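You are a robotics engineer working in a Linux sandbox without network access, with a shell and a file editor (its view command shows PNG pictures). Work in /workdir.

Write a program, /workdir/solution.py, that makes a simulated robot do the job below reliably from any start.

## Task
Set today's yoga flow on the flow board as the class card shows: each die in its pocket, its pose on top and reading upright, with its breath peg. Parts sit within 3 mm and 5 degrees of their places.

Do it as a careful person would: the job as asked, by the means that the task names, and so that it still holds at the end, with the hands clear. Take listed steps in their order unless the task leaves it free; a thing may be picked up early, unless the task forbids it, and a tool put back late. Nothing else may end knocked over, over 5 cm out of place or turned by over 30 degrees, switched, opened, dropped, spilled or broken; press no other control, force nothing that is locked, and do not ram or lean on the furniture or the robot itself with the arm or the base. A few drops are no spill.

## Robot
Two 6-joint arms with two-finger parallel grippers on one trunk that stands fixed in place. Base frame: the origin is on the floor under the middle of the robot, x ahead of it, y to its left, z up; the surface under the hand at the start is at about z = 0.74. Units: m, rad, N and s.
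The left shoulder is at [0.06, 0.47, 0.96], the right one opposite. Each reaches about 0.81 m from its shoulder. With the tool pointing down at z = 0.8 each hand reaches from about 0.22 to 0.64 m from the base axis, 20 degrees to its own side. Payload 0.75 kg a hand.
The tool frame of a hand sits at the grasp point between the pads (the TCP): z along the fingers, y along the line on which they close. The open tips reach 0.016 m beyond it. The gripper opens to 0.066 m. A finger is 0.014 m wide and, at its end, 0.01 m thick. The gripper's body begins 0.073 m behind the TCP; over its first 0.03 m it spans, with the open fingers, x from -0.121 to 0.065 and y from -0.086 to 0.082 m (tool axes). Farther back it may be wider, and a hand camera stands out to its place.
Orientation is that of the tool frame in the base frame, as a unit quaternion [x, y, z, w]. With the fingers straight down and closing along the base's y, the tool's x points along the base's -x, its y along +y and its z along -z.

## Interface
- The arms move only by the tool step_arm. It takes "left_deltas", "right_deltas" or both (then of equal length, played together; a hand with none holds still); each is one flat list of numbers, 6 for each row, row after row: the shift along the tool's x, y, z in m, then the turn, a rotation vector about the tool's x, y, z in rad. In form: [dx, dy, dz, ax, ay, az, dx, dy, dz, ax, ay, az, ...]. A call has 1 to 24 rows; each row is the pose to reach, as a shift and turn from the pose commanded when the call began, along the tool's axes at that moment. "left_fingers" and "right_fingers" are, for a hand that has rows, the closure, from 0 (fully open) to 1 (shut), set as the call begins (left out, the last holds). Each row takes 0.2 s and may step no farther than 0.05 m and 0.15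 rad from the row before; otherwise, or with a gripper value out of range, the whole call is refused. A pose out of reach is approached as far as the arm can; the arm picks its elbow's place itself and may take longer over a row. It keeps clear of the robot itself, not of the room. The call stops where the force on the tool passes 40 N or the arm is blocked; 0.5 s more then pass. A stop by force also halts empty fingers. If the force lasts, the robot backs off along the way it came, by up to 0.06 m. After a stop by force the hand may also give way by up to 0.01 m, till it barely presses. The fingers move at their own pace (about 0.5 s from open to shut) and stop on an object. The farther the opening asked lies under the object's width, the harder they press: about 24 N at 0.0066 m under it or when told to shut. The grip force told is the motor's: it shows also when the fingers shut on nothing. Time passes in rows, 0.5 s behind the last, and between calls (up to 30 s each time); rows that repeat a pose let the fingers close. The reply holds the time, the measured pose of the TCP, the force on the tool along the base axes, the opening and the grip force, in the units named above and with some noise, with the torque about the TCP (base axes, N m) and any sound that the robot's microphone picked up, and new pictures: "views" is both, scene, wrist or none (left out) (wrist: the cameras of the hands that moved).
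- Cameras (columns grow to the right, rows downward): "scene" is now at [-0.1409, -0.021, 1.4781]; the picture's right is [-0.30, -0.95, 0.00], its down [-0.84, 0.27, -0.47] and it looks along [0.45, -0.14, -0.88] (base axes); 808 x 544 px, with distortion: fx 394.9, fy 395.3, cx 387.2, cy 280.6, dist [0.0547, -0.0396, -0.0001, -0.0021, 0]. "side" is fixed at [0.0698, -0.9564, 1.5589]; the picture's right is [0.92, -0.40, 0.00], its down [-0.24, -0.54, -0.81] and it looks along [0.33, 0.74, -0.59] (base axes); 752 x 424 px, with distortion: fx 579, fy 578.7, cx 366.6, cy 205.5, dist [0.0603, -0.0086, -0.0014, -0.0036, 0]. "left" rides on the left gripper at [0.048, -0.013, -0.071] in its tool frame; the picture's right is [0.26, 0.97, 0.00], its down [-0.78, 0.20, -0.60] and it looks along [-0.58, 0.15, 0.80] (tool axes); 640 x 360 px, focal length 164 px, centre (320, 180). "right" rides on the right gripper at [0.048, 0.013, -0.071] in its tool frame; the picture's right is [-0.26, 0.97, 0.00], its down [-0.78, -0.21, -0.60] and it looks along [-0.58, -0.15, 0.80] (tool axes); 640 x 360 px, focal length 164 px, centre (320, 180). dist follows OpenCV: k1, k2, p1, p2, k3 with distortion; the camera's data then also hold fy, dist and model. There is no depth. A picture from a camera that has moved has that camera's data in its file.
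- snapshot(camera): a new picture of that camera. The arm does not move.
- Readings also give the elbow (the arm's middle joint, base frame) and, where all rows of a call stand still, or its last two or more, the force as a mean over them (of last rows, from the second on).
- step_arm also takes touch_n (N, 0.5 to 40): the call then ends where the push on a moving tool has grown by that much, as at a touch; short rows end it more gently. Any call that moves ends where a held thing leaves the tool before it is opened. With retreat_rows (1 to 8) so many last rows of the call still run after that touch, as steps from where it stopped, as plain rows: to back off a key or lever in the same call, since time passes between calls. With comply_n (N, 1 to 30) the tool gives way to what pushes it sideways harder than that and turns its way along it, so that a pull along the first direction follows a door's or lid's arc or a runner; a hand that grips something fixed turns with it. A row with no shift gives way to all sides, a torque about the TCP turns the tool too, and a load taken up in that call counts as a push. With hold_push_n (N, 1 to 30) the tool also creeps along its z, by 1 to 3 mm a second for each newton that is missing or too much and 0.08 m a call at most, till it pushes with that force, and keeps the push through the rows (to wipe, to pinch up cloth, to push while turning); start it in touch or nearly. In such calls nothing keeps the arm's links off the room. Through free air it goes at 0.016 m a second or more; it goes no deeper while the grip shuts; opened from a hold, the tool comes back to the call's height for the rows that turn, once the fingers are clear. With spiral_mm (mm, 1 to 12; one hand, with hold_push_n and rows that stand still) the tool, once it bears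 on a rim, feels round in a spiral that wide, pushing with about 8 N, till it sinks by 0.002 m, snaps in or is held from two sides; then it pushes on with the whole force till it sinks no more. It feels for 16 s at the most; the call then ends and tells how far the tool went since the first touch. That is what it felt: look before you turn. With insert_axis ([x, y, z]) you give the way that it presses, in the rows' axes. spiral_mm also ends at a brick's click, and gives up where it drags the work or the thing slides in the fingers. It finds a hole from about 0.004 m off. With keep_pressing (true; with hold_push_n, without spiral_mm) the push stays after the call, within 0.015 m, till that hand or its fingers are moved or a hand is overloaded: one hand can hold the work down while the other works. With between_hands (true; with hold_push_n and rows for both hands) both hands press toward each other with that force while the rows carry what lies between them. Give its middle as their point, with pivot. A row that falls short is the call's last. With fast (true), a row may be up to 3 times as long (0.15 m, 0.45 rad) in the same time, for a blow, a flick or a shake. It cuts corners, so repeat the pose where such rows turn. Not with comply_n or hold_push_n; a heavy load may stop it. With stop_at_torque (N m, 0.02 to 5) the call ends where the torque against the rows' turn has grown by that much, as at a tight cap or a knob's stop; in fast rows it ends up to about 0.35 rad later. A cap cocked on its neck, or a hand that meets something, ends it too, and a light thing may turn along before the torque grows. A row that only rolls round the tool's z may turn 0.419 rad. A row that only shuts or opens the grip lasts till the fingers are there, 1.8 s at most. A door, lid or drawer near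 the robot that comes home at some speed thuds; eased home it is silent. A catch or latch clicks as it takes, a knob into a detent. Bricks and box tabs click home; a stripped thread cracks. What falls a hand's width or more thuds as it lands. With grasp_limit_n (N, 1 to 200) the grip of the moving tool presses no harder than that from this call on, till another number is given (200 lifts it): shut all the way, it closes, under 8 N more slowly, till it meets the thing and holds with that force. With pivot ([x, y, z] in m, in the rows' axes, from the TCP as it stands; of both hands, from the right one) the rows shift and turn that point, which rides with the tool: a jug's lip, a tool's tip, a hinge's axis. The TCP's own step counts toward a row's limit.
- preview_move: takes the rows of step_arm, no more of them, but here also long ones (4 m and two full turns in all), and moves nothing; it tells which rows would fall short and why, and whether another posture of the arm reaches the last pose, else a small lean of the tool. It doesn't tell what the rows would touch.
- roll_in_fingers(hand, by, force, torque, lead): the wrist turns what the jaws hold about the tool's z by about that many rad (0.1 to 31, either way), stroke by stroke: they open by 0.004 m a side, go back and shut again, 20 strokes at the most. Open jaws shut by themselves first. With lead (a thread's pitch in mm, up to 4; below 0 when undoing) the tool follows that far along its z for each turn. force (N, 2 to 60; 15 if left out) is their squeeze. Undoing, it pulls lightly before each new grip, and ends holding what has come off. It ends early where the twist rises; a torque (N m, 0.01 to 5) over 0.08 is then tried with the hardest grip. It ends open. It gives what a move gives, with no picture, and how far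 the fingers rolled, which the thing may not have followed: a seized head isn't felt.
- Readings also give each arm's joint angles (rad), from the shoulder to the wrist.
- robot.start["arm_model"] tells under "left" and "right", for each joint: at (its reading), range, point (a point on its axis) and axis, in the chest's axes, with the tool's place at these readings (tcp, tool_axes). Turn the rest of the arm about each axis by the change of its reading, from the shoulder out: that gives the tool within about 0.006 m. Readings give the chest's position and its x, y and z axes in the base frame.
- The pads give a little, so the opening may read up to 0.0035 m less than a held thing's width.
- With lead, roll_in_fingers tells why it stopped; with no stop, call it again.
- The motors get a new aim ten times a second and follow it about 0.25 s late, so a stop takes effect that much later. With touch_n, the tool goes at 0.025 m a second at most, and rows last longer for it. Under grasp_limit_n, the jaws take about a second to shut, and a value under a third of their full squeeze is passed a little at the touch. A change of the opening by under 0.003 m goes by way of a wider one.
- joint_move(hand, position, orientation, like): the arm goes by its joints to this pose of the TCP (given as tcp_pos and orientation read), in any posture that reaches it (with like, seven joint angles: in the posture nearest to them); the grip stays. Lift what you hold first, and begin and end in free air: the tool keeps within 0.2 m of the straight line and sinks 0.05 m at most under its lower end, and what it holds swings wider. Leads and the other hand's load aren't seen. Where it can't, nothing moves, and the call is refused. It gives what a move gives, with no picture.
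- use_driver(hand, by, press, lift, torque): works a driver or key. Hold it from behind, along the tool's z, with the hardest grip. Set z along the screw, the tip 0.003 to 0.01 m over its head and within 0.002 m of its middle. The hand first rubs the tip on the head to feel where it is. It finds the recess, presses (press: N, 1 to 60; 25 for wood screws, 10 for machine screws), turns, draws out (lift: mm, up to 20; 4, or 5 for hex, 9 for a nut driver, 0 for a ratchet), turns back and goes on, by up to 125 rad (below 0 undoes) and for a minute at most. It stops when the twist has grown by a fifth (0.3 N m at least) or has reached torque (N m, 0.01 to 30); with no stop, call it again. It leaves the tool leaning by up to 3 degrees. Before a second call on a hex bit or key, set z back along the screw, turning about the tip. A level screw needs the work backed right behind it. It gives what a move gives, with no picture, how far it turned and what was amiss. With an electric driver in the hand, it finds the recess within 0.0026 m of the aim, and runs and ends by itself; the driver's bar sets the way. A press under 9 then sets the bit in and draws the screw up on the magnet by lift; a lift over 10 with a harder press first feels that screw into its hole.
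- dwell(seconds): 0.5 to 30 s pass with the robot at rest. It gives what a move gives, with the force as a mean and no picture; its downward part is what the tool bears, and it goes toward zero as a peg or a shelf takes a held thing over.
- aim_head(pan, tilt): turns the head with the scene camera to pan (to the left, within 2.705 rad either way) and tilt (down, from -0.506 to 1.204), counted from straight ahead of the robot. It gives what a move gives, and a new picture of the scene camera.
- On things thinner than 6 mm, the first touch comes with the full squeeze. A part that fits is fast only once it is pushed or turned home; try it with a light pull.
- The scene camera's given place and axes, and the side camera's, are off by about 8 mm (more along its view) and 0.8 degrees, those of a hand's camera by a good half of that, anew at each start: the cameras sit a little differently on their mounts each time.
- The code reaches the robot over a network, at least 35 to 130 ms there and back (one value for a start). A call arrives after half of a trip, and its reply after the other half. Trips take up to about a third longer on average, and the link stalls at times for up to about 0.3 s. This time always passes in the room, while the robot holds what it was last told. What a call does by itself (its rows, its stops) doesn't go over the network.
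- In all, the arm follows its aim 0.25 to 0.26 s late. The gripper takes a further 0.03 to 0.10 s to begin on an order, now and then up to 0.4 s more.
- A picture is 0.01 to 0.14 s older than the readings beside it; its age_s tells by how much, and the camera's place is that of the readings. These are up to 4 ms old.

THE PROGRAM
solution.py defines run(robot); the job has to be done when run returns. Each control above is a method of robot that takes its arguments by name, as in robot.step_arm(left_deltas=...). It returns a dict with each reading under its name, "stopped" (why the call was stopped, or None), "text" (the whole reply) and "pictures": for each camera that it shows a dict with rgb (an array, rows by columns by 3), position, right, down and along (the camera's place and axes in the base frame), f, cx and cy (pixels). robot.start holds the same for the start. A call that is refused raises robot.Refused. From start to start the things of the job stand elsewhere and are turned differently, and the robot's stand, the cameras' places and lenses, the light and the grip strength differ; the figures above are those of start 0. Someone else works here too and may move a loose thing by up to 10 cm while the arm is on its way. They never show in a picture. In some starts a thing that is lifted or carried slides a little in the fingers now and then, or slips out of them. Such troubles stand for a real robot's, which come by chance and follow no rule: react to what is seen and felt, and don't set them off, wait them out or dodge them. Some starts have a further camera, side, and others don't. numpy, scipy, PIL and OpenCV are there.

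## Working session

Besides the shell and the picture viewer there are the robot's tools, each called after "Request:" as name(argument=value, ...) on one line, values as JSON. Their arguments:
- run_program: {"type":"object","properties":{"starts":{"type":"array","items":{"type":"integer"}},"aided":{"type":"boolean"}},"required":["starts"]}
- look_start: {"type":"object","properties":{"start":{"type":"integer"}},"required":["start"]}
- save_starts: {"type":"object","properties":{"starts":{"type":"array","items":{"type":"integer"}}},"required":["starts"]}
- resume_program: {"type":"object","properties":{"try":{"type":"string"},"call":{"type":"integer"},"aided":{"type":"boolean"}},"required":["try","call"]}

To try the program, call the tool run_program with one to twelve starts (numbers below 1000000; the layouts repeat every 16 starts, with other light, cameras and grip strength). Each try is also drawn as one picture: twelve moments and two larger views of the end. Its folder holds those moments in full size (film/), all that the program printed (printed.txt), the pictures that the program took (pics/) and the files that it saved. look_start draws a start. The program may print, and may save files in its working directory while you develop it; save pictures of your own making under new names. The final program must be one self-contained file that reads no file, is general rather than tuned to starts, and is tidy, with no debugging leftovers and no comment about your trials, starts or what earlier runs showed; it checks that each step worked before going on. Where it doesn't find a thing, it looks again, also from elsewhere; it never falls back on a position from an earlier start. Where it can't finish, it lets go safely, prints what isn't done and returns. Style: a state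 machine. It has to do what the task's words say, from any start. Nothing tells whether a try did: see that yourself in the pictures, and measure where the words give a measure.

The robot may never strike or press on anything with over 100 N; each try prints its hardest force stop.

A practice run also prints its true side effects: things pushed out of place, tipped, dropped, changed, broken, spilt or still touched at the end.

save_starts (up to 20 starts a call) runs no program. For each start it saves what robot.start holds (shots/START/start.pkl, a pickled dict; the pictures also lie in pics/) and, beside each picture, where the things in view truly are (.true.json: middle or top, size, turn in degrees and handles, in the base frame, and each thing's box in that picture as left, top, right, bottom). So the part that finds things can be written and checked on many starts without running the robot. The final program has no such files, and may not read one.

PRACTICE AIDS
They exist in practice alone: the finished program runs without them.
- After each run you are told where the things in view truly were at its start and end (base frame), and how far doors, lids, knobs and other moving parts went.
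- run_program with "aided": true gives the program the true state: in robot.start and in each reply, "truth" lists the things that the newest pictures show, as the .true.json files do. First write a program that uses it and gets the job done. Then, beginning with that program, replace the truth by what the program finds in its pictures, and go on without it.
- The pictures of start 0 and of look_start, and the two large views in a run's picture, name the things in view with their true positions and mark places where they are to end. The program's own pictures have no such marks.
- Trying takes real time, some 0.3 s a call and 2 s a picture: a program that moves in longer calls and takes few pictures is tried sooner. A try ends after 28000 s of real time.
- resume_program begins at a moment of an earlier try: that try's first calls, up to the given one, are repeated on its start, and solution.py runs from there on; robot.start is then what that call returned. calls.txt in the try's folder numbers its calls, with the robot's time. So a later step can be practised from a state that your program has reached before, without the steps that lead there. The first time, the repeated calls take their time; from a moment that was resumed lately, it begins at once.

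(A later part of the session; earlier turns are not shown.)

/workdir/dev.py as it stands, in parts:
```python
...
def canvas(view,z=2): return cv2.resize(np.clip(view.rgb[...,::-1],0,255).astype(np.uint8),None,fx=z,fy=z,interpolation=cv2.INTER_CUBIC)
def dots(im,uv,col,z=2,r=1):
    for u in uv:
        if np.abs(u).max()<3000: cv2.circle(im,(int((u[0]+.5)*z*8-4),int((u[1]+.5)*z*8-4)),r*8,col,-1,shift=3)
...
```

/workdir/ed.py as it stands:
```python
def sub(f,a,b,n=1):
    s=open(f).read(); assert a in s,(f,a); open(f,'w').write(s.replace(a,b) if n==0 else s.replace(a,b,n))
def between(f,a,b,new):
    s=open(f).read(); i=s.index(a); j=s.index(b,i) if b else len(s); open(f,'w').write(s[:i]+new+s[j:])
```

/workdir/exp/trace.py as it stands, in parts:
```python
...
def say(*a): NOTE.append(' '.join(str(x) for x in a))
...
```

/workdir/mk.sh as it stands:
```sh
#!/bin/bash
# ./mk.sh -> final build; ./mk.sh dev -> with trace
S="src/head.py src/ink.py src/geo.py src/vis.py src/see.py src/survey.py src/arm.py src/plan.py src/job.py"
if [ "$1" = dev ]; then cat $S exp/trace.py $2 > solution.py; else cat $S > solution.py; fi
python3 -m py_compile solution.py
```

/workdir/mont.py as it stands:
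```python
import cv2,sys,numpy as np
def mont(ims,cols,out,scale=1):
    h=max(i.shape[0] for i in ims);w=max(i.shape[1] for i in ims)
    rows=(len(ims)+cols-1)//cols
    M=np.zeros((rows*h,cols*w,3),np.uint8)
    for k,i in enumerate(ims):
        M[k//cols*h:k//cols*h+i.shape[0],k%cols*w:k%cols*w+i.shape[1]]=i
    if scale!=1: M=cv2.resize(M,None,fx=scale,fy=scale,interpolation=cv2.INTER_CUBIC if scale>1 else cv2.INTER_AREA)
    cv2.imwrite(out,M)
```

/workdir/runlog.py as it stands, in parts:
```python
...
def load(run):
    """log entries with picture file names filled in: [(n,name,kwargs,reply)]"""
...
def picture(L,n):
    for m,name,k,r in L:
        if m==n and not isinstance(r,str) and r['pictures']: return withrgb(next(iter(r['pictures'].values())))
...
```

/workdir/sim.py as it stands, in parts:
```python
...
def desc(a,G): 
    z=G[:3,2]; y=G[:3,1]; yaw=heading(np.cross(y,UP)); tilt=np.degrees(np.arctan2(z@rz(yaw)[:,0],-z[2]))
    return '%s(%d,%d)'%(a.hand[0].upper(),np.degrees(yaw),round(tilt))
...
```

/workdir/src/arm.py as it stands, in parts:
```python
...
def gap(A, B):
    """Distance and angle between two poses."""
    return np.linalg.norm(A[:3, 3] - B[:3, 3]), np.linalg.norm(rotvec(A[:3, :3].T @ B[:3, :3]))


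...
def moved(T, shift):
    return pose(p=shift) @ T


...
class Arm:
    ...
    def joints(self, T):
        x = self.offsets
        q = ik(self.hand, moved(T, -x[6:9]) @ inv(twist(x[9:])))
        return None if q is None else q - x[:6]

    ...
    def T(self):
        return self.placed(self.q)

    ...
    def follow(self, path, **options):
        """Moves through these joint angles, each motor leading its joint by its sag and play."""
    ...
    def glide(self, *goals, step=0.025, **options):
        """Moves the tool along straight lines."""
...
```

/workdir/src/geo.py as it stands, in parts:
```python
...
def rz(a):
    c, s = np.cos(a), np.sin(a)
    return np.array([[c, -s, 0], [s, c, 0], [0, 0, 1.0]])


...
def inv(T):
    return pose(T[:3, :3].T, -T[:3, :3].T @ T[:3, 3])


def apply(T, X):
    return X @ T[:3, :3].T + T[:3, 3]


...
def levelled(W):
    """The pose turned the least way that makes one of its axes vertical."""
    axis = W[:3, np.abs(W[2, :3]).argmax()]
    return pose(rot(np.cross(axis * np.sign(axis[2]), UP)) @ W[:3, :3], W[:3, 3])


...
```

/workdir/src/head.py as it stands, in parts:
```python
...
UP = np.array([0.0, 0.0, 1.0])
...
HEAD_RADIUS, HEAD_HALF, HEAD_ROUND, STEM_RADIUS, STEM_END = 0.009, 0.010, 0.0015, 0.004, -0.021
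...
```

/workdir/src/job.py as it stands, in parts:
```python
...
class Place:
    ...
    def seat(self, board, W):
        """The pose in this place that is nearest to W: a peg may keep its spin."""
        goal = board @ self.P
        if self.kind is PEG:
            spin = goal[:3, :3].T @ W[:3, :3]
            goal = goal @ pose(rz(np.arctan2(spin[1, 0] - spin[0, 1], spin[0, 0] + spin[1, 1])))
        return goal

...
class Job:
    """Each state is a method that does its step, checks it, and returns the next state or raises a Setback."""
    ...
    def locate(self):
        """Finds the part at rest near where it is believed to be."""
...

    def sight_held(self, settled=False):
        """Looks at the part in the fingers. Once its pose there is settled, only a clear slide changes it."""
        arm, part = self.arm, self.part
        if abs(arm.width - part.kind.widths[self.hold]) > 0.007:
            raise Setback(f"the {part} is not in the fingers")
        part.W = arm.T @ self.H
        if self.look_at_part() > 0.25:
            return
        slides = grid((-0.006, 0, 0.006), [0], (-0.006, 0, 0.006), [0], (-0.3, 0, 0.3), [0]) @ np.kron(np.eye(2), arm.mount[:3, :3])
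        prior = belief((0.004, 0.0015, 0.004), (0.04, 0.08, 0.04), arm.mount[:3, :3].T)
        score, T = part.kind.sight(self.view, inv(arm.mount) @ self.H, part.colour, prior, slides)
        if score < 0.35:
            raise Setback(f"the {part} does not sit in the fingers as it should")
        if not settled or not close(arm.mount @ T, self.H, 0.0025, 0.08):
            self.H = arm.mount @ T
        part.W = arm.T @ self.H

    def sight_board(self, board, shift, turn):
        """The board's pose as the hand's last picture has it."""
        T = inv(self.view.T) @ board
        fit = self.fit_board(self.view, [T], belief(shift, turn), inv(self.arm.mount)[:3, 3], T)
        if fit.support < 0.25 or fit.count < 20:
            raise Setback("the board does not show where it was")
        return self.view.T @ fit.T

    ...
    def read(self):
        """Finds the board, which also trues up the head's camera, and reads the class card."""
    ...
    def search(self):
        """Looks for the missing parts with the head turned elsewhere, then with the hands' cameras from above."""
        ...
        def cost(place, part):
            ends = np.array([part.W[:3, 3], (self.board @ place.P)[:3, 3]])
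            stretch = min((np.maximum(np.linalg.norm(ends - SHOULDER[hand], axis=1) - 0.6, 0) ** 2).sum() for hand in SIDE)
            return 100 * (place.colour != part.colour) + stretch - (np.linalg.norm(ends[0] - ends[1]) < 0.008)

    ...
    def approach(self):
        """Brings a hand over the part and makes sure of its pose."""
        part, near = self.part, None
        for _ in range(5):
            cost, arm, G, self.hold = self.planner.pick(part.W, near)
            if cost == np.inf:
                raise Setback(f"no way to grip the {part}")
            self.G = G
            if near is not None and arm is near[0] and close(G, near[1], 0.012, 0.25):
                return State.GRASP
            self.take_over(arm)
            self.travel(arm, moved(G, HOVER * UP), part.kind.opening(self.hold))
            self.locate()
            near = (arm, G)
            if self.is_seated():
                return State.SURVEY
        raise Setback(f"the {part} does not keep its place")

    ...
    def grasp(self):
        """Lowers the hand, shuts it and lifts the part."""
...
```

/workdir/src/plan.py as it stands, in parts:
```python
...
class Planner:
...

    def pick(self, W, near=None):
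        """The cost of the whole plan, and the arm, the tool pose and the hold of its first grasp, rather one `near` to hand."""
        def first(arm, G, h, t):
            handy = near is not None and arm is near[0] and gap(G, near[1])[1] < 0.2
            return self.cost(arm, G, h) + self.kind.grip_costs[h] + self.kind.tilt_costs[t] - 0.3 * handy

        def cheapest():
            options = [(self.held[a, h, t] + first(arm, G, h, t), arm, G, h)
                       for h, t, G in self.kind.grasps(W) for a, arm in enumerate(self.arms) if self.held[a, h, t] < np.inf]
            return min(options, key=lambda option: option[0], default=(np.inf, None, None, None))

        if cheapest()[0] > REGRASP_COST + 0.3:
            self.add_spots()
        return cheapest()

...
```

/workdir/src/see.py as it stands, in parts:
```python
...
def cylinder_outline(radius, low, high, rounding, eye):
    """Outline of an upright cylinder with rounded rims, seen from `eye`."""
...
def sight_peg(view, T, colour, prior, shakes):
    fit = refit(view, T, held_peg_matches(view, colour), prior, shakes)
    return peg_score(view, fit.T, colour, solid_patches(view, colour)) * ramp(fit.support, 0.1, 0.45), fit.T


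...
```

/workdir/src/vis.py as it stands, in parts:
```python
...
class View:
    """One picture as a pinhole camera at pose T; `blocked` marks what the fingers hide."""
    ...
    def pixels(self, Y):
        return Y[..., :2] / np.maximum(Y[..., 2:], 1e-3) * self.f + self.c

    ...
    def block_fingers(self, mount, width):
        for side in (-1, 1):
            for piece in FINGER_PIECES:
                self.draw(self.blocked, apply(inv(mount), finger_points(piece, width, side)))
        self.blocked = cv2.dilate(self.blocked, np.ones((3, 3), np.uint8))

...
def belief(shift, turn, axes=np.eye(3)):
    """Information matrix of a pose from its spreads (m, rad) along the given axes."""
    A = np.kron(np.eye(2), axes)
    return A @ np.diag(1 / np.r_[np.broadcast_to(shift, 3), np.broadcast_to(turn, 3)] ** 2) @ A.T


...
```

View /workdir/v/a.png

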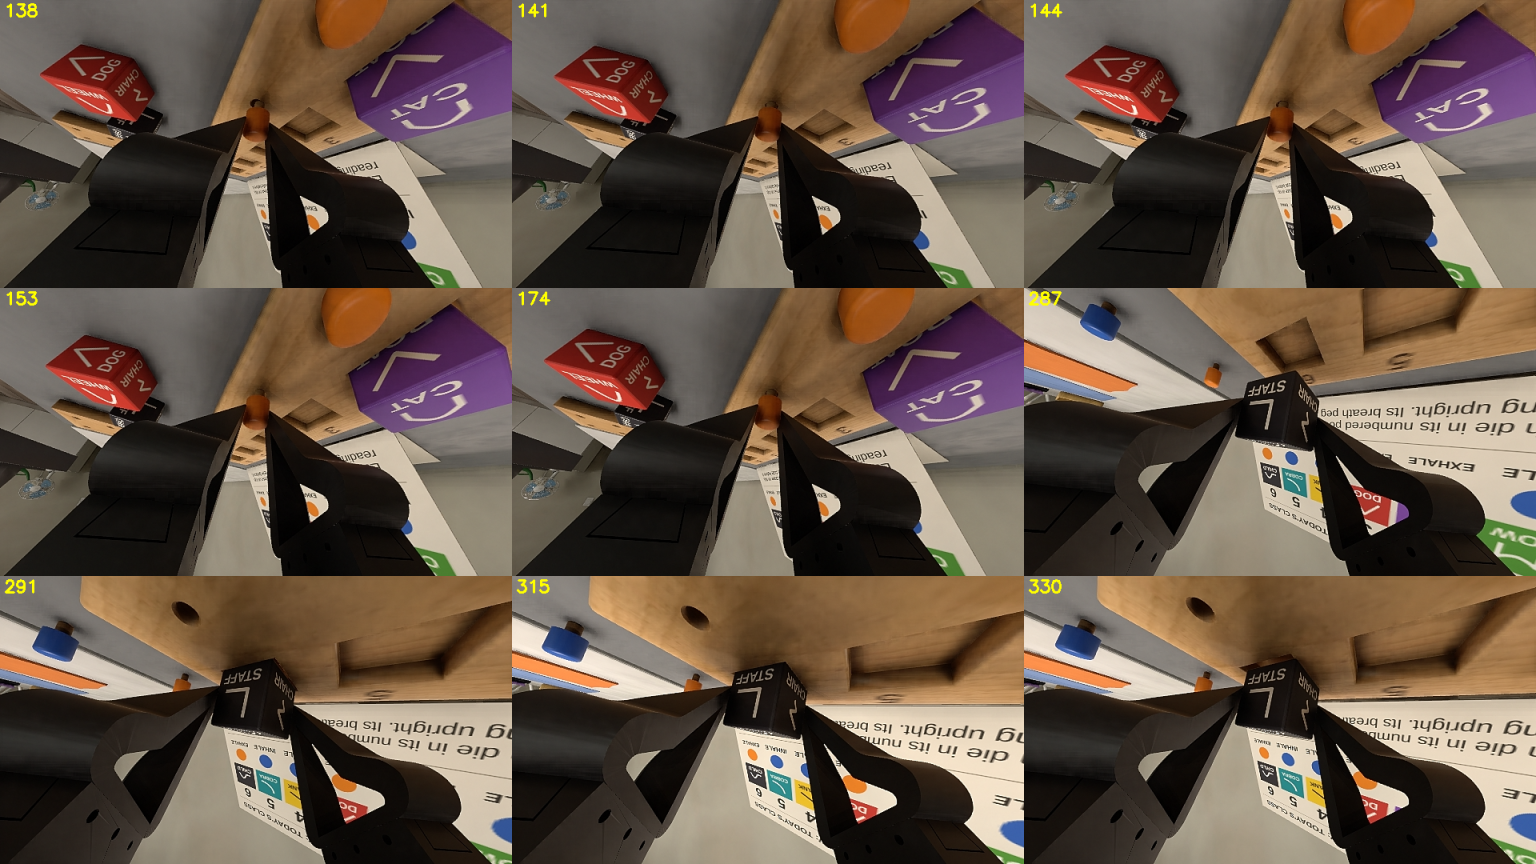

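```bash
cd /workdir; cat > t41.py <<'E'
import sys,re,glob,numpy as np
for run in sorted(sum((glob.glob('runs/'+a) for a in sys.argv[1:]),[])):
    rows=[]; T=open(run+'/trace.txt').read().split('\n'); kind=None
    for i,l in enumerate(T):
        if '=====' in l: kind='die' if 'pocket' in l else 'peg'
        if l.startswith('approach') and 'GRASP' in l and 'held' in T[i+3] and 'H [' in T[i+3]:
            m=re.search(r'([LR])\((.*?),(.*?)\)',l); lag=np.array(re.search(r'\[(.*?)\]',T[i+1])[1].split(),float); H=np.array(re.search(r'\[(.*?)\]',T[i+3])[1].split(),float)
            y,t=np.radians(float(m[2])),np.radians(float(m[3])); o=np.array([np.cos(y),np.sin(y),0]); z=np.sin(t)*o-np.cos(t)*np.array([0,0,1]); x=-np.cos(t)*o-np.sin(t)*np.array([0,0,1])
            e=(H[0]-4+lag@x)*x+(H[2]-12.4+lag@z)*z
            rows.append((kind,m[1],int(m[3]),'out %.1f up %.1f (lag %.1f %.1f)'%(e@o,e[2],lag@o,lag[2])))
    print(run); print('\n'.join('  '+' '.join(map(str,r)) for r in sorted(rows)))
E
python3 t41.py 013_start36 013_start33
```

```text
runs/013_start33
  die L -15 out -0.6 up 0.0 (lag -0.4 -1.6)
  die L -15 out 0.3 up 0.5 (lag -2.4 -2.1)
  die L 15 out -0.1 up 1.0 (lag 0.3 0.5)
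  die L 15 out -0.4 up 0.7 (lag 0.6 1.6)
  die L 15 out 0.0 up 0.5 (lag 1.1 0.8)
  die L 30 out -0.1 up 0.4 (lag -0.3 2.6)
  die L 30 out 0.3 up -0.3 (lag -0.6 -1.9)
  die L 45 out 0.1 up 0.4 (lag 0.8 -1.2)
  die L 45 out 0.1 up 0.5 (lag 0.4 -0.5)
  die L 45 out 0.4 up 0.3 (lag 2.0 -1.2)
  die L 45 out 0.6 up 0.5 (lag 1.2 0.6)
  die L 55 out 0.5 up -0.5 (lag 0.7 -0.6)
  die R 45 out -0.2 up -0.8 (lag -0.5 -2.1)
  peg L 15 out 0.4 up -0.1 (lag 0.2 -0.6)
  peg L 15 out 0.6 up -0.7 (lag -0.1 -0.9)
  peg L 15 out 1.3 up 0.7 (lag 1.0 2.1)
  peg L 30 out 0.0 up 0.5 (lag -1.2 -1.5)
  peg L 30 out 0.2 up 0.2 (lag 2.0 -0.6)
  peg L 30 out 1.1 up -0.4 (lag 1.0 2.1)
  peg R 30 out 1.3 up -1.8 (lag 0.1 -2.6)
  peg R 40 out 2.1 up -0.2 (lag -1.9 -0.3)
runs/013_start36
  die L 15 out -0.1 up 1.0 (lag 1.3 1.4)
  die L 15 out -0.5 up 0.9 (lag 0.4 0.8)
  die L 15 out 0.0 up 0.8 (lag 1.0 0.5)
  die L 30 out -0.3 up 0.9 (lag -1.8 -1.3)
  die L 30 out -0.7 up 0.2 (lag 1.5 0.2)
  die L 30 out 0.5 up 1.8 (lag 0.6 0.3)
  die L 45 out -0.0 up 1.1 (lag 0.3 1.2)
  die L 45 out -0.2 up 0.6 (lag 0.6 -0.7)
  die L 45 out 0.1 up 1.1 (lag 1.4 -0.7)
  die L 45 out 0.3 up 0.7 (lag 0.2 -0.2)
  die R -30 out -0.5 up 0.4 (lag -0.1 -0.3)
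  peg L 15 out -0.1 up 3.1 (lag -2.2 -3.4)
  peg L 30 out -0.2 up 1.3 (lag -2.5 0.2)
  peg L 30 out 0.9 up 0.2 (lag 0.5 -0.9)
  peg L 40 out -0.4 up 0.2 (lag -0.3 -2.7)
  peg L 40 out -0.7 up 1.3 (lag -0.1 0.6)
  peg L 50 out -0.1 up 2.4 (lag 1.3 -0.3)
  peg L 50 out -0.2 up 2.4 (lag 1.6 -0.8)
  peg L 50 out -0.3 up 2.0 (lag 1.6 -1.7)
  peg L 50 out -0.3 up 2.6 (lag 1.4 -1.4)
  peg L 50 out -0.4 up 2.6 (lag 1.4 0.4)
  peg L 50 out -0.5 up 3.3 (lag 2.0 0.7)
  peg L 50 out -0.8 up 3.1 (lag 0.2 -1.0)
  peg L 50 out -1.0 up 3.1 (lag 1.0 -1.3)
  peg L 50 out -1.1 up 2.0 (lag 1.1 -0.7)
  peg L 50 out 0.0 up 2.8 (lag 1.4 -0.5)
  peg L 50 out 0.1 up 2.4 (lag 0.0 0.6)
  peg L 50 out 0.2 up 3.3 (lag 0.8 0.6)
  peg L 50 out 1.7 up 1.2 (lag -0.1 -1.1)
  peg R 30 out -0.2 up 2.9 (lag 0.0 0.6)
  peg R 30 out -0.5 up 0.5 (lag 0.6 2.1)
```

```bash
cd /workdir; cat >> dev.py <<'E'
from runlog import load,picture
def cases(pattern,test=lambda c:True):
    for run in sorted(glob.glob('runs/'+pattern)):
        L=load(run)
        for c in pickle.load(open(run+'/cases.pkl','rb')):
            c['run']=run
            if test(c):
                v=View(picture(L,c['n']),c['T']@c['mount'],c['gain']); v.block_fingers(c['mount'],c['width']); yield c,v
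E
cat > t42.py <<'E'
from dev import *
ims=[]
for c,v in cases('013_start3[36]',lambda c:c['kind']=='peg' and c['why']=='sight_held' and c['W'][2,3]>.80 and abs(c['H'][1,3])<1e-9):
    T0=inv(c['mount'])@c['H']; prior=belief((0.004,0.0015,0.004),(0.04,0.08,0.04),c['mount'][:3,:3].T)
    s,T=sight_peg(v,T0,c['colour'],prior,[]); H=c['mount']@T
    s2,T2=sight_peg(v,T0,c['colour'],belief((0.004,0.0015,0.004),(0.002,0.002,0.002),c['mount'][:3,:3].T),[])
    tilt=np.degrees(np.arccos(-c['H'][2,2])); print(c['n'],c['colour'],'%.0f'%tilt,np.degrees(np.cross(c['H'][:3,2],H[:3,2])),'%.2f %.2f'%(s,s2),H[:3,3]*1e3,(c['mount']@T2)[:3,3]*1e3)
    z=8; im=canvas(v,z)*1.5; im=np.clip(im,0,255).astype(np.uint8)
    for TT,col in ((T,(0,255,0)),(T2,(255,0,255))):
        e=inv(TT)[:3,3]
        for o in (cylinder_outline(HEAD_RADIUS,-HEAD_HALF,HEAD_HALF,HEAD_ROUND,e),cylinder_outline(STEM_RADIUS,STEM_END,-HEAD_HALF,.001,e)): dots(im,v.pixels(apply(TT,o[0])),col,z,2)
    u=(v.pixels(apply(T,np.array([0,0,-.005])))*z).astype(int); ims.append(im[u[1]-280:u[1]+280,u[0]-190:u[0]+190].copy()); cv2.putText(ims[-1],'%d %.0f'%(c['n'],tilt),(5,20),0,.7,(0,255,255),2)
mont([ims[i] for i in (0,1,2,5,8,10,13,14)],4,'v/a.png',1)
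E
python3 t42.py
```

```text
86 blue 15 [-0.2 -3.   0.1] 0.93 0.92 [  3.3   0.2  12.4] [  2.9   0.3  12.8]
106 orange 15 [-0.1 -3.1  0. ] 0.83 0.84 [  3.7   0.1  12. ] [  3.3   0.   12.4]
132 orange 30 [-0.3 -3.4  0.2] 0.94 0.96 [  5.2   0.2  14.6] [  5.3   0.1  14.2]
194 blue 15 [-0.2 -2.   0.1] 0.83 0.83 [  4.    0.1  13.8] [  3.7   0.2  14.2]
359 orange 30 [-0.3 -3.5  0.2] 0.98 0.97 [  5.2   0.2  10.8] [  5.2   0.2  10.7]
540 orange 40 [ 0.1 -3.3 -0.1] 1.07 1.07 [ 0.9 -0.1 14.9] [  1.4   0.3  13.7]
561 blue 30 [ 0.2 -3.2 -0.1] 0.88 0.87 [ 2.5 -0.4 12.3] [ 2.4 -0.2 12.4]
577 blue 30 [-0.4 -3.4  0.2] 0.85 0.85 [  1.9   0.3  11.3] [  2.1   0.2  10.9]
33 orange 40 [ 0.1 -3.4 -0.1] 0.79 0.78 [  4.    0.1  11.5] [  4.    0.2  11.2]
60 orange 30 [ 0.2 -3.3 -0.1] 0.94 0.95 [  1.4   0.2  12.6] [  0.3   0.1  13.7]
81 blue 40 [-0.  -3.3  0. ] 0.86 0.87 [  2.2   0.3  10.1] [  1.5   0.3  10.6]
102 orange 30 [ 0.  -3.9 -0. ] 1.00 1.00 [  3.1   0.   11.7] [ 2.  -0.  12.7]
258 blue 30 [ 0.1 -3.5 -0.1] 0.85 0.86 [ 5.8 -0.2 13.2] [ 5.7 -0.2 13.3]
274 blue 14 [-0.  -2.7  0. ] 0.77 0.77 [ 0.3  0.3  6.7] [-1.   0.7  8.3]
303 blue 30 [ 0.3 -2.7 -0.2] 0.99 0.99 [ 3.  -0.3 10.3] [ 2.8 -0.4 10.4]
319 blue 50 [-0.  -2.2  0. ] 1.09 1.07 [ 1.9  0.1  8. ] [ 2.3 -0.2  7.2]
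333 blue 50 [-0.3 -2.7  0.4] 0.87 0.85 [ 2.7  0.1  8.9] [  1.7   0.5  11.7]
347 blue 50 [-0.3 -3.2  0.4] 0.93 0.93 [ 1.5  0.   9. ] [-0.1  0.8 13.5]
361 blue 50 [ 0.  -3.  -0.1] 0.86 0.85 [ 2.4  0.   8.6] [ 2.  -0.   8.8]
373 blue 50 [-0.1 -2.6  0.1] 0.92 0.90 [ 3.3 -0.1  9. ] [  2.5   0.1  11.3]
385 blue 50 [-0.  -3.   0.1] 0.93 0.90 [ 3.6  0.2  8.8] [  2.5   0.4  11.6]
397 blue 50 [-0.1 -2.4  0.1] 0.90 0.90 [ 2.8  0.3  9.6] [  1.8   0.6  12.3]
409 blue 50 [-0.1 -2.7  0.1] 0.88 0.86 [ 2.1  0.3  8.5] [ 1.9  0.3  8.4]
423 blue 50 [-0.  -3.4  0. ] 0.98 0.93 [  2.3   0.2  10.2] [  0.7   0.7  14.7]
439 blue 50 [-0.2 -3.2  0.2] 0.97 0.98 [ 2.4  0.3  9.2] [  0.8   1.   13.5]
455 blue 50 [-0.2 -3.3  0.3] 0.98 0.99 [ 3.5  0.2  9.6] [  2.1   0.8  13.3]
469 blue 50 [ 0.  -2.6 -0.1] 0.90 0.89 [ 2.6 -0.  11.3] [  1.5   0.1  14.3]
532 blue 50 [-0.1  0.4  0.1] 0.89 0.89 [  1.1   0.5  12.3] [  1.1   0.5  12.4]
```

View /workdir/v/a.png

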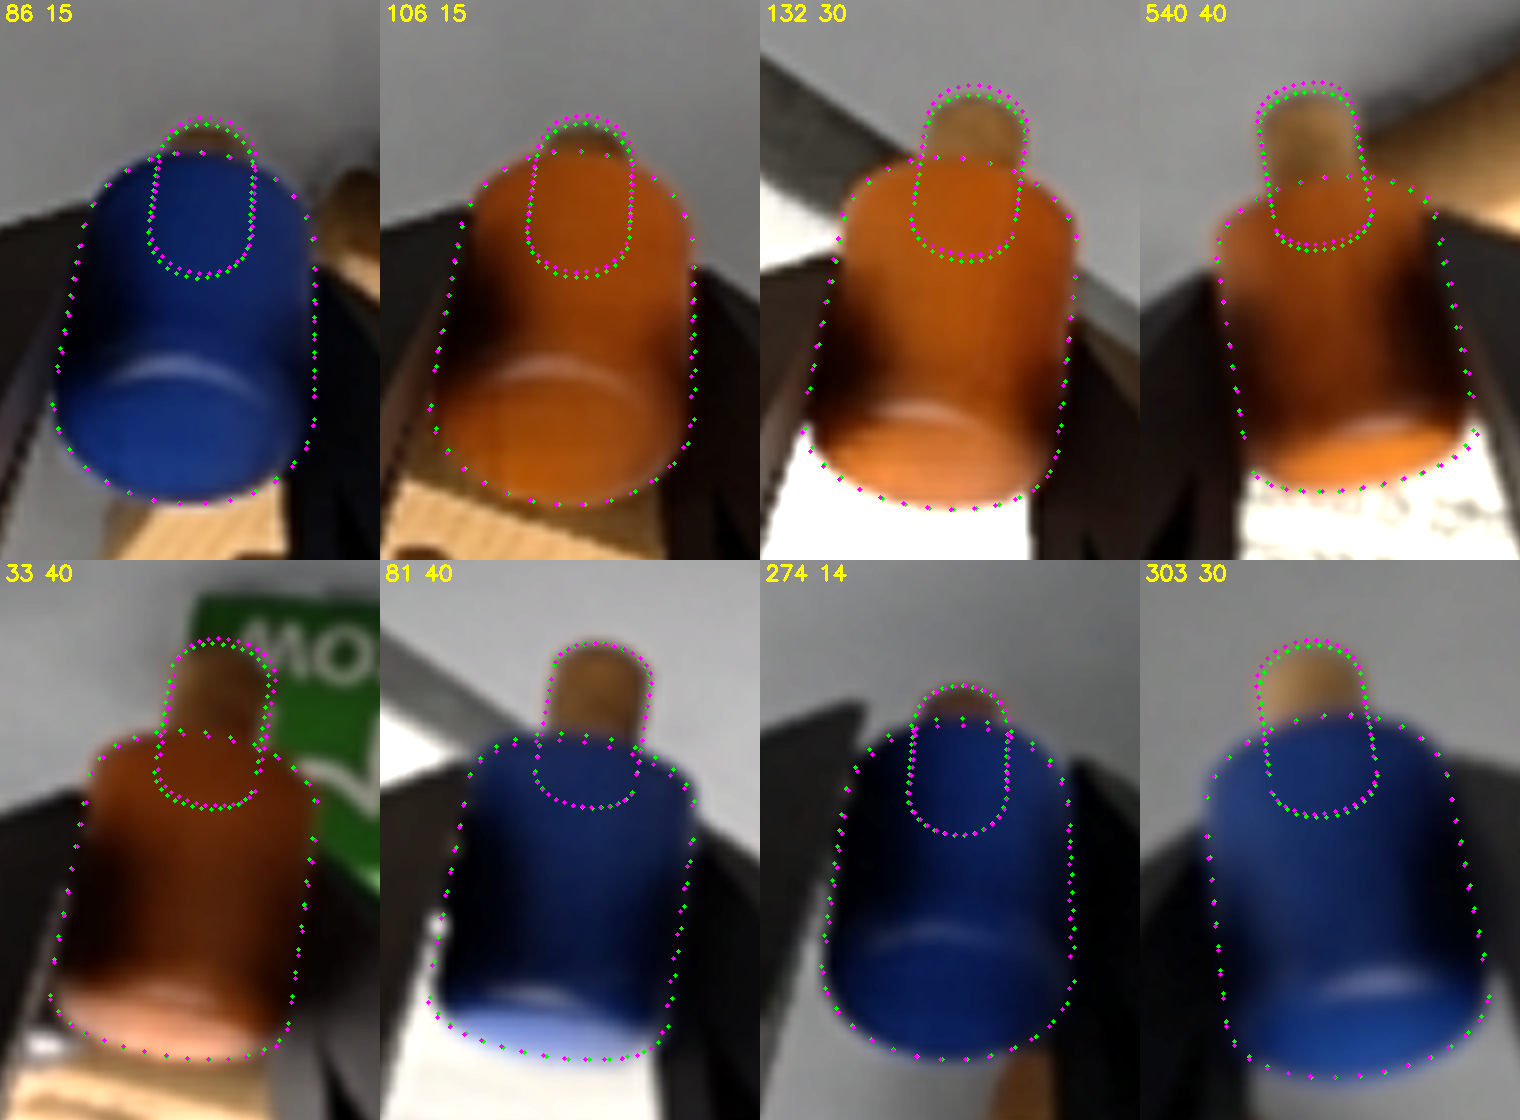

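```bash
cd /workdir; cat > t43.py <<'E'
import sys,re,glob,numpy as np
np.set_printoptions(precision=1,suppress=True,linewidth=200,sign=' ')
R={'die':[],'peg':[]}
for run in sorted(sum((glob.glob('runs/'+a) for a in sys.argv[1:]),[])):
    T=open(run+'/trace.txt').read().split('\n')
    for i,l in enumerate(T):
        if '=====' in l: kind='die' if 'pocket' in l else 'peg'
        if l.startswith('carry'): m=re.search(r'([LR])\((.*?),(.*?)\)',l)
        if l.startswith('insert') and 'off' in T[i-1]:
            e=np.array(re.search(r'off \[(.*?)\]',T[i-1])[1].split(),float); y=np.radians(float(m[2])); o=np.array([np.cos(y),np.sin(y),0]); s=np.array([-o[1],o[0],0])
            R[kind].append([float(m[3]),e@o,e@s,e[2]])
for k,r in R.items():
    r=np.array(r); print(k,len(r),r.mean(0),r.std(0)); print(r[np.argsort(r[:,0])].T)
E
python3 t43.py '013_*' 012_start25
```

```text
die 29 [20.   0.2 -0.1  0.4] [ 18.6   0.6   0.4   0.7]
[[-37.  -15.   -2.    0.    0.   13.   14.   15.   15.   15.   15.   15.   15.   16.   16.   16.   30.   30.   30.   30.   30.   31.   31.   32.   44.   45.   45.   45.   46. ]
 [ -0.4  -0.7   0.8   0.6  -0.2  -0.5   0.7  -0.9   0.6   0.1  -0.6   0.1  -0.    0.9   0.3   0.5   0.3   1.1  -0.1   0.3   0.2   1.3  -0.8   0.6  -0.2   0.1   0.4   0.3   0.5]
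 [ -0.4   0.4   0.2  -0.6   0.4   0.4  -0.2  -0.4   0.1   0.6   0.3  -0.1  -0.2  -0.4  -0.1   0.1   0.2   0.2  -0.2  -0.4   0.5  -0.8  -0.4   0.2   0.1   0.1  -0.3  -0.4  -0.2]
 [  0.4   0.4  -0.2  -0.3   0.1   0.3  -0.    0.3  -0.3   0.6   0.4  -0.2   0.1   0.2   0.5   0.4   0.4  -0.3   0.3   0.5   0.1   2.6   0.1   0.2   0.5   0.5   1.1   0.5   2.6]]
peg 29 [ 24.8   0.9   0.1   0.1] [ 14.8   1.2   0.7   0.8]
[[-39.   11.   12.   12.   13.   13.   26.   26.   26.   26.   26.   26.   26.   27.   27.   27.   27.   27.   27.   28.   28.   32.   36.   36.   36.   36.   36.   37.   49. ]
 [ -0.2   0.4   0.9   2.5  -0.9   0.4   0.5   2.1  -0.3   2.5   0.4  -0.3   1.   -0.4   0.2   1.9   0.2   1.6   2.6  -0.4   0.9  -1.5   2.5   1.3   2.7   0.9   2.4   0.4   3.1]
 [  0.8   0.3  -0.4   0.5  -0.3   0.6   0.4  -1.7   0.6   0.2  -0.3  -1.1  -0.4  -0.5   1.1   0.3  -0.1  -1.5  -0.5   1.   -0.3   0.4  -0.    0.8   0.4   0.1   0.2   0.6   0.4]
 [  0.5  -0.4  -0.7   0.7   0.3  -0.6   1.1  -0.4   0.3   1.3   0.6   0.3   1.2   0.7   0.6  -0.9  -0.6  -0.3  -1.4  -0.2   1.4   1.2  -0.8   0.5  -0.8   0.2  -0.4  -0.4  -0.7]]
```

```bash
cd /workdir; python3 - <<'E'
from ed import *
f='src/job.py'
sub(f,'''        part, near = self.part, None
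        for _ in range(5):
            cost, arm, G, self.hold = self.planner.pick(part.W, near)
''','''        part, near, relieved = self.part, None, None
        for _ in range(5):
            cost, arm, G, self.hold = self.planner.pick(part.W, near, relieved)
''')
sub(f,'''            self.locate()
            near = (arm, G)
''','''            self.locate()
            if near is not None and arm is not near[0]:
                relieved = near[0]
            near = (arm, G)
''')
f='src/plan.py'
sub(f,'''    def pick(self, W, near=None):
        """The cost of the whole plan, and the arm, the tool pose and the hold of its first grasp, rather one `near` to hand."""
        def first(arm, G, h, t):
            handy = near is not None and arm is near[0] and gap(G, near[1])[1] < 0.2
            return self.cost(arm, G, h) + self.kind.grip_costs[h] + self.kind.tilt_costs[t] - 0.3 * handy
''','''    def pick(self, W, near=None, relieved=None):
        """The cost of the whole plan, and the arm, the tool pose and the hold of its first grasp.

        A grasp `near` to hand is preferred, and an arm that the other has just `relieved` is avoided."""
        def first(arm, G, h, t):
            handy = near is not None and arm is near[0] and gap(G, near[1])[1] < 0.2
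            return self.cost(arm, G, h) + self.kind.grip_costs[h] + self.kind.tilt_costs[t] - 0.3 * handy + 4 * (arm is relieved)
''')
E
cat > exp/e13.py <<'E'

_insert=Job.insert
RNG=np.random.default_rng(1)
def stir(r,n,turns,z0,z1):
    a0=RNG.uniform(0,6.28); m=int(n*turns)
    return [(z0+(z1-z0)*(k+1)/m, r*min(1,(k+1)/2)*rz(a0+k*2*np.pi/n)[:,0]) for k in range(m)]+[(z1,0*UP)]
VARIANTS={'plain':lambda:[(-.006,0*UP)],'deep':lambda:[(-.008,0*UP),(-.012,0*UP)],'c15':lambda:stir(.0015,12,1,-.004,-.007),'c22':lambda:stir(.0022,12,1,-.004,-.007),'d15':lambda:stir(.0015,8,2,-.003,-.008)}
def trial_insert(self):
    arm,part,place,sink=self.arm,self.part,self.place,self.part.kind.sink
    board=self.sight_board(self.board,.005,.03); bias=np.zeros(3)
    def over(height,shift): return moved(place.seat(board,arm.T@self.H),(sink+height)*board[:3,2]+shift)@inv(self.H)
    def felt(): return (over(0,bias)[:3,3]-arm.T[:3,3])@board[:3,2]
    def seen_miss():
        nonlocal board
        self.sight_held(settled=True)
        with contextlib.suppress(Setback): board=self.sight_board(board,.002,.015)
        rim=moved(board@place.P,(sink-part.kind.foot)*board[:3,2])[:3,3]
        return apply(part.W@inv(place.seat(board,part.W)),rim-sink*board[:3,2])-rim
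    arm.glide(over(.025,bias),over(.008,bias),step=.012); seen_miss()
    if place.tries<2:
      for size in (0,.0015):
        err=size*rz(RNG.uniform(0,6.28))[:,0]
        for name in RNG.permutation(list(VARIANTS)):
            B0=board@place.P; H0=self.H
            rows=[(.008,0*UP),(.004,0*UP),(0,0*UP),(-.003,0*UP)]+VARIANTS[name]()
            arm.follow([q for q in (arm.joints(over(h,err+s)) for h,s in rows)])
            d=felt(); F=arm.reply[arm.hand+'_force']
            arm.glide(moved(arm.T,(.008+max(d,0))*UP),step=.005); seen_miss()
            say('TRIAL',part.kind.name,'D' if self.hold>=24 else 'S',name,size*1e3,'%.1f'%(d*1e3),'%.1f'%(gap(B0,board@place.P)[0]*1e3),'%.1f'%(gap(H0,self.H)[0]*1e3),desc(arm,arm.T),F)
    arm.glide(over(.04,bias),step=.012); self.sight_held(); self.board=levelled(board) if gap(board,self.board)[0]>.004 else self.board
    return _insert(self)
Job.insert=trial_insert
E
./mk.sh dev exp/e13.py
```

```text
(no output)
```

Request:
run_program(starts=[33,29,28,36,34,37], aided=true)

```text
start 33: the program ran to its end; ended at 1386 s after 775 calls; force stops 0; side effects: none; picture: runs/014_start33/film.png
truly, at the start (base frame, m): flow board middle [0.585, 0.192, 0.753], turned -84.0 degrees; green pose die middle [0.389, 0.059, 0.76], turned -87.0 degrees; purple pose die middle [0.356, 0.176, 0.76], turned -154.0 degrees; red pose die middle [0.434, 0.147, 0.76], turned -158.0 degrees; yellow pose die middle [0.425, 0.366, 0.76], turned 151.0 degrees; teal pose die middle [0.402, 0.253, 0.76], turned -5.0 degrees; black pose die middle [0.447, 0.08, 0.76], turned 0.0 degrees; blue breath peg middle [0.305, 0.011, 0.755], turned -102.0 degrees; orange breath peg middle [0.384, -0.119, 0.755],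 turned 39.0 degrees; orange breath peg middle [0.633, -0.098, 0.755], turned 64.0 degrees; blue breath peg middle [0.544, -0.131, 0.755], turned 96.0 degrees; blue breath peg middle [0.45, 0.03, 0.755], turned -23.0 degrees; orange breath peg middle [0.336, 0.07, 0.755], turned -110.0 degrees; peg holder middle [0.395, -0.05, 0.75], turned -90.0 degrees; white petal middle [0.429, 0.589, 0.784], turned -90.0 degrees
truly, at the end (base frame, m): flow board middle [0.569, 0.191, 0.753], turned -87.0 degrees; green pose die middle [0.577, 0.361, 0.774], turned -87.0 degrees; purple pose die middle [0.581, 0.293, 0.774], turned -87.0 degrees; red pose die middle [0.584, 0.226, 0.774], turned -87.0 degrees; yellow pose die middle [0.587, 0.158, 0.774], turned -87.0 degrees; teal pose die middle [0.59, 0.09, 0.774], turned -87.0 degrees; black pose die middle [0.593, 0.022, 0.774], turned -87.0 degrees; blue breath peg middle [0.521, 0.359, 0.77], turned -34.0 degrees; orange breath peg middle [0.528, 0.223, 0.77], turned 96.0 degrees; orange breath peg middle [0.537, 0.019, 0.77], turned 85.0 degrees; blue breath peg middle [0.534, 0.087, 0.77], turned 46.0 degrees; blue breath peg middle [0.531, 0.155, 0.77], turned 19.0 degrees; orange breath peg middle [0.524, 0.291, 0.77], turned -108.0 degrees; white petal middle [0.429, 0.589, 0.784], turned -90.0 degrees; white petal middle [0.429, 0.645, 0.784], turned -90.0 degrees; white petal middle [0.429, 0.701, 0.784], turned -90.0 degrees
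INSERT: the orange peg is not in the fingers
The flow is set.
VERDICT ok
calls 775 t 1385.5 real 1556 cpu 230

start 29: the program ran to its end; ended at 1633 s after 886 calls; force stops 2, the hardest at 52 N; side effects: none; picture: runs/014_start29/film.png
truly, at the start (base frame, m): flow board middle [0.587, 0.199, 0.753], turned -80.0 degrees; green pose die middle [0.333, 0.191, 0.76], turned -88.0 degrees; purple pose die middle [0.369, 0.364, 0.76], turned -45.0 degrees; red pose die middle [0.423, 0.205, 0.76], turned -145.0 degrees; yellow pose die middle [0.428, 0.284, 0.76], turned -62.0 degrees; teal pose die middle [0.322, 0.266, 0.76], turned -9.0 degrees; black pose die middle [0.44, 0.108, 0.76], turned -6.0 degrees; blue breath peg middle [0.44, 0.033, 0.755], turned 92.0 degrees; orange breath peg middle [0.516, -0.052, 0.755], turned 178.0 degrees; orange breath peg middle [0.307, 0.104, 0.755], turned 94.0 degrees; blue breath peg middle [0.371, 0.047, 0.755], turned -30.0 degrees; blue breath peg middle [0.638, -0.059, 0.755], turned 105.0 degrees; orange breath peg middle [0.385, -0.128, 0.755], turned -130.0 degrees; peg holder middle [0.395, -0.05, 0.75], turned -90.0 degrees; white petal middle [0.429, 0.589, 0.784], turned -90.0 degrees
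truly, at the end (base frame, m): flow board middle [0.574, 0.202, 0.753], turned -82.0 degrees; green pose die middle [0.566, 0.373, 0.774], turned -82.0 degrees; purple pose die middle [0.575, 0.305, 0.774], turned -82.0 degrees; red pose die middle [0.585, 0.238, 0.774], turned -82.0 degrees; yellow pose die middle [0.595, 0.171, 0.774], turned -81.0 degrees; teal pose die middle [0.605, 0.104, 0.774], turned -82.0 degrees; black pose die middle [0.614, 0.036, 0.774], turned -82.0 degrees; blue breath peg middle [0.51, 0.365, 0.77], turned 139.0 degrees; orange breath peg middle [0.559, 0.028, 0.77], turned -136.0 degrees; orange breath peg middle [0.52, 0.297, 0.77], turned -102.0 degrees; blue breath peg middle [0.361, 0.119, 0.755], turned 43.0 degrees; blue breath peg middle [0.549, 0.096, 0.77], turned -157.0 degrees; orange breath peg middle [0.529, 0.23, 0.77], turned -127.0 degrees; white petal middle [0.429, 0.589, 0.784], turned -90.0 degrees; white petal middle [0.429, 0.645, 0.784], turned -90.0 degrees; white petal middle [0.429, 0.701, 0.784], turned -90.0 degrees
INSERT: the black die does not go into pocket 6
APPROACH: no way to grip the blue peg
INSERT: the blue peg does not go into hole 4
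INSERT: the blue peg does not sit in the fingers as it should
RECOVER: the left arm stopped: stopped in row 1 (left hand): the held thing left the tool; the commanded pose is now the measured one
SET_DOWN: the left arm stopped: stopped in row 7 (left hand): the force on the tool passed its limit at 50 N (the readings are from after the stop); the commanded pose is now the measured one
RECOVER: the left arm stopped: stopped in row 7 (left hand): the force on the tool passed its limit at 52 N (the readings are from after the stop); the commanded pose is now the measured one
APPROACH: no way to grip the blue peg
APPROACH: no way to grip the blue peg
APPROACH: no way to grip the blue peg
APPROACH: no way to grip the blue peg
APPROACH: no way to grip the blue peg
APPROACH: no way to grip the blue peg
APPROACH: no way to grip the blue peg
Not done: hole 4
VERDICT [(4, 'blue breath peg')]
calls 886 t 1632.6 real 1730 cpu 284

start 28: the program ran to its end; ended at 1403 s after 795 calls; force stops 0; side effects: none; picture: runs/014_start28/film.png
truly, at the start (base frame, m): flow board middle [0.597, 0.189, 0.753], turned -88.0 degrees; green pose die middle [0.329, 0.068, 0.76], turned -57.0 degrees; purple pose die middle [0.401, 0.426, 0.76], turned -158.0 degrees; red pose die middle [0.468, 0.137, 0.76], turned 178.0 degrees; yellow pose die middle [0.48, 0.326, 0.76], turned -23.0 degrees; teal pose die middle [0.396, 0.226, 0.76], turned -28.0 degrees; black pose die middle [0.406, 0.105, 0.76], turned 0.0 degrees; blue breath peg middle [0.506, -0.104, 0.755], turned 69.0 degrees; orange breath peg middle [0.45, -0.135, 0.755], turned 0.0 degrees; orange breath peg middle [0.402, -0.135, 0.755], turned -115.0 degrees; blue breath peg middle [0.493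, 0.0, 0.755], turned 162.0 degrees; blue breath peg middle [0.467, 0.073, 0.755], turned -107.0 degrees; orange breath peg middle [0.329, 0.236, 0.755], turned -153.0 degrees; peg holder middle [0.395, -0.05, 0.75], turned -90.0 degrees; white petal middle [0.43, 0.589, 0.784], turned -90.0 degrees; white petal middle [0.515, 0.617, 0.784], turned -90.0 degrees
truly, at the end (base frame, m): flow board middle [0.586, 0.188, 0.753], turned -89.0 degrees; green pose die middle [0.601, 0.358, 0.774], turned -89.0 degrees; purple pose die middle [0.601, 0.29, 0.774], turned -90.0 degrees; red pose die middle [0.601, 0.223, 0.774], turned -89.0 degrees; yellow pose die middle [0.603, 0.155, 0.774], turned -89.0 degrees; teal pose die middle [0.603, 0.087, 0.774], turned -89.0 degrees; black pose die middle [0.604, 0.019, 0.774], turned -89.0 degrees; blue breath peg middle [0.544, 0.358, 0.77], turned 163.0 degrees; orange breath peg middle [0.548, 0.018, 0.77], turned -111.0 degrees; orange breath peg middle [0.546, 0.222, 0.77], turned -38.0 degrees; blue breath peg middle [0.547, 0.086, 0.77], turned 157.0 degrees; blue breath peg middle [0.547, 0.154, 0.77], turned -115.0 degrees; orange breath peg middle [0.545, 0.29, 0.77], turned 174.0 degrees; white petal middle [0.43, 0.589, 0.784], turned -90.0 degrees; white petal middle [0.43, 0.645, 0.784], turned -90.0 degrees; white petal middle [0.43, 0.701, 0.784], turned -90.0 degrees
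The flow is set.
VERDICT ok
calls 795 t 1403.5 real 1506 cpu 203

start 36: the program ran to its end; ended at 1784 s after 992 calls; force stops 0; side effects: none; picture: runs/014_start36/film.png
truly, at the start (base frame, m): flow board middle [0.614, 0.211, 0.753], turned 93.0 degrees; green pose die middle [0.378, 0.05, 0.76], turned -58.0 degrees; purple pose die middle [0.361, 0.361, 0.76], turned -171.0 degrees; red pose die middle [0.434, 0.194, 0.76], turned 169.0 degrees; yellow pose die middle [0.45, 0.281, 0.76], turned 47.0 degrees; teal pose die middle [0.465, 0.358, 0.76], turned 9.0 degrees; black pose die middle [0.489, 0.037, 0.76], turned 0.0 degrees; blue breath peg middle [0.499, -0.087, 0.755], turned -171.0 degrees; orange breath peg middle [0.332, -0.121, 0.755], turned -180.0 degrees; orange breath peg middle [0.311, 0.004, 0.755], turned 76.0 degrees; blue breath peg middle [0.496, -0.131, 0.755], turned -50.0 degrees; blue breath peg middle [0.562, -0.077, 0.755], turned -72.0 degrees; orange breath peg middle [0.494, 0.205, 0.755], turned -7.0 degrees; peg holder middle [0.395, -0.05, 0.75], turned -90.0 degrees; white petal middle [0.43, 0.589, 0.784], turned -90.0 degrees; white petal middle [0.515, 0.617, 0.784], turned -90.0 degrees
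truly, at the end (base frame, m): flow board middle [0.597, 0.216, 0.753], turned 92.0 degrees; green pose die middle [0.588, 0.045, 0.774], turned 92.0 degrees; purple pose die middle [0.585, 0.113, 0.774], turned 93.0 degrees; red pose die middle [0.583, 0.181, 0.774], turned 93.0 degrees; yellow pose die middle [0.579, 0.249, 0.774], turned 92.0 degrees; teal pose die middle [0.577, 0.316, 0.774], turned 92.0 degrees; black pose die middle [0.574, 0.385, 0.774], turned 92.0 degrees; blue breath peg middle [0.635, 0.251, 0.77], turned -100.0 degrees; orange breath peg middle [0.63, 0.387, 0.77], turned -89.0 degrees; orange breath peg middle [0.641, 0.115, 0.77], turned 19.0 degrees; blue breath peg middle [0.644, 0.047, 0.77], turned -108.0 degrees; blue breath peg middle [0.633, 0.319, 0.77], turned 83.0 degrees; orange breath peg middle [0.638, 0.183, 0.77], turned 91.0 degrees; white petal middle [0.43, 0.589, 0.784], turned -90.0 degrees; white petal middle [0.43, 0.645, 0.784], turned -90.0 degrees; white petal middle [0.43, 0.701, 0.784], turned -90.0 degrees
APPROACH: the black die is not where it was
INSERT: the blue peg does not sit in the fingers as it should
INSERT: the blue peg does not go into hole 1
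INSERT: the blue peg does not go into hole 1
The flow is set.
VERDICT ok
calls 992 t 1783.5 real 2000 cpu 309

start 34: the program ran to its end; ended at 2146 s after 1036 calls; force stops 0; side effects: none; picture: runs/014_start34/film.png
truly, at the start (base frame, m): flow board middle [0.578, 0.035, 0.753], turned -88.0 degrees; green pose die middle [0.364, -0.008, 0.76], turned -67.0 degrees; purple pose die middle [0.342, 0.267, 0.76], turned -160.0 degrees; red pose die middle [0.385, 0.063, 0.76], turned -155.0 degrees; yellow pose die middle [0.461, 0.266, 0.76], turned -68.0 degrees; teal pose die middle [0.321, 0.185, 0.76], turned -18.0 degrees; black pose die middle [0.436, -0.028, 0.76], turned 0.0 degrees; blue breath peg middle [0.523, -0.22, 0.755], turned -67.0 degrees; orange breath peg middle [0.46, -0.217, 0.755], turned 128.0 degrees; orange breath peg middle [0.312, 0.13, 0.755], turned -125.0 degrees; blue breath peg middle [0.42, -0.081, 0.755], turned -9.0 degrees; blue breath peg middle [0.469, 0.13, 0.755], turned -69.0 degrees; orange breath peg middle [0.349, -0.225, 0.755], turned 7.0 degrees; peg holder middle [0.395, -0.15, 0.75], turned -90.0 degrees; white petal middle [0.43, 0.489, 0.784], turned -90.0 degrees; white petal middle [0.515, 0.517, 0.784], turned -90.0 degrees
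truly, at the end (base frame, m): flow board middle [0.567, 0.031, 0.753], turned -90.0 degrees; green pose die middle [0.584, 0.201, 0.774], turned -91.0 degrees; purple pose die middle [0.584, 0.133, 0.774], turned -90.0 degrees; red pose die middle [0.583, 0.065, 0.774], turned -90.0 degrees; yellow pose die middle [0.431, 0.028, 0.76], turned -137.0 degrees; teal pose die middle [0.582, -0.071, 0.774], turned -90.0 degrees; black pose die middle [0.582, -0.139, 0.774], turned -91.0 degrees; blue breath peg middle [0.542, -0.06, 0.775], turned -61.0 degrees; orange breath peg middle [0.527, 0.065, 0.77], turned -167.0 degrees; orange breath peg middle [0.528, 0.133, 0.77], turned -170.0 degrees; blue breath peg middle [0.527, -0.002, 0.77], turned -14.0 degrees; blue breath peg middle [0.528, 0.202, 0.77], turned -63.0 degrees; orange breath peg middle [0.526, -0.139, 0.77], turned 106.0 degrees; white petal middle [0.43, 0.545, 0.784], turned -90.0 degrees; white petal middle [0.43, 0.489, 0.784], turned -90.0 degrees; white petal middle [0.43, 0.601, 0.784], turned -90.0 degrees
INSERT: row 1 steps farther than a row can; nothing moved
INSERT: the right arm stopped: stopped in row 2 (right hand): the held thing left the tool; the commanded pose is now the measured one
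APPROACH: the purple die is not where it was
GRASP: the green die does not sit in the fingers as it should
INSERT: the yellow die does not sit in the fingers as it should
INSERT: the yellow die does not sit in the fingers as it should
INSERT: the yellow die does not sit in the fingers as it should
GRASP: the black die does not sit in the fingers as it should
INSERT: the yellow die does not sit in the fingers as it should
INSERT: the yellow die does not sit in the fingers as it should
INSERT: the yellow die does not sit in the fingers as it should
INSERT: the yellow die does not sit in the fingers as it should
INSERT: the yellow die does not sit in the fingers as it should
Not done: pocket 4, hole 5
VERDICT [(4, 'yellow pose die'), (5, 'blue breath peg')]
calls 1035 t 2146.2 real 2291 cpu 508

start 37: the program ran to its end; ended at 1493 s after 794 calls; force stops 0; side effects: none; picture: runs/014_start37/film.png
truly, at the start (base frame, m): flow board middle [0.538, -0.067, 0.753], turned 98.0 degrees; green pose die middle [0.326, -0.091, 0.76], turned -85.0 degrees; purple pose die middle [0.472, 0.225, 0.76], turned -72.0 degrees; red pose die middle [0.377, 0.091, 0.76], turned 166.0 degrees; yellow pose die middle [0.397, 0.183, 0.76], turned 67.0 degrees; teal pose die middle [0.284, 0.156, 0.76], turned 14.0 degrees; black pose die middle [0.37, -0.028, 0.76], turned 0.0 degrees; blue breath peg middle [0.295, 0.087, 0.755], turned 11.0 degrees; orange breath peg middle [0.34, -0.295, 0.755], turned 1.0 degrees; orange breath peg middle [0.41, -0.107, 0.755], turned -45.0 degrees; blue breath peg middle [0.264, -0.088, 0.755], turned 17.0 degrees; blue breath peg middle [0.302, -0.279, 0.755], turned 41.0 degrees; orange breath peg middle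 [0.301, -0.042, 0.755], turned -174.0 degrees; peg holder middle [0.345, -0.2, 0.75], turned -90.0 degrees; white petal middle [0.38, 0.439, 0.784], turned -90.0 degrees; white petal middle [0.465, 0.467, 0.784], turned -90.0 degrees
truly, at the end (base frame, m): flow board middle [0.523, -0.073, 0.753], turned 98.0 degrees; green pose die middle [0.532, -0.243, 0.774], turned 98.0 degrees; purple pose die middle [0.522, -0.176, 0.774], turned 98.0 degrees; red pose die middle [0.512, -0.109, 0.774], turned 98.0 degrees; yellow pose die middle [0.503, -0.042, 0.774], turned 99.0 degrees; teal pose die middle [0.494, 0.025, 0.774], turned 98.0 degrees; black pose die middle [0.484, 0.093, 0.774], turned 98.0 degrees; blue breath peg middle [0.548, 0.033, 0.77], turned 149.0 degrees; orange breath peg middle [0.577, -0.169, 0.77], turned -125.0 degrees; orange breath peg middle [0.568, -0.101, 0.77], turned -126.0 degrees; blue breath peg middle [0.558, -0.034, 0.77], turned -110.0 degrees; blue breath peg middle [0.587, -0.236, 0.77], turned -67.0 degrees; orange breath peg middle [0.539, 0.101, 0.77], turned -92.0 degrees; white petal middle [0.38, 0.551, 0.784], turned -90.0 degrees; white petal middle [0.38, 0.607, 0.784], turned -90.0 degrees; white petal middle [0.38, 0.495, 0.784], turned -90.0 degrees
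The flow is set.
VERDICT ok
calls 794 t 1493.0 real 1631 cpu 249
```

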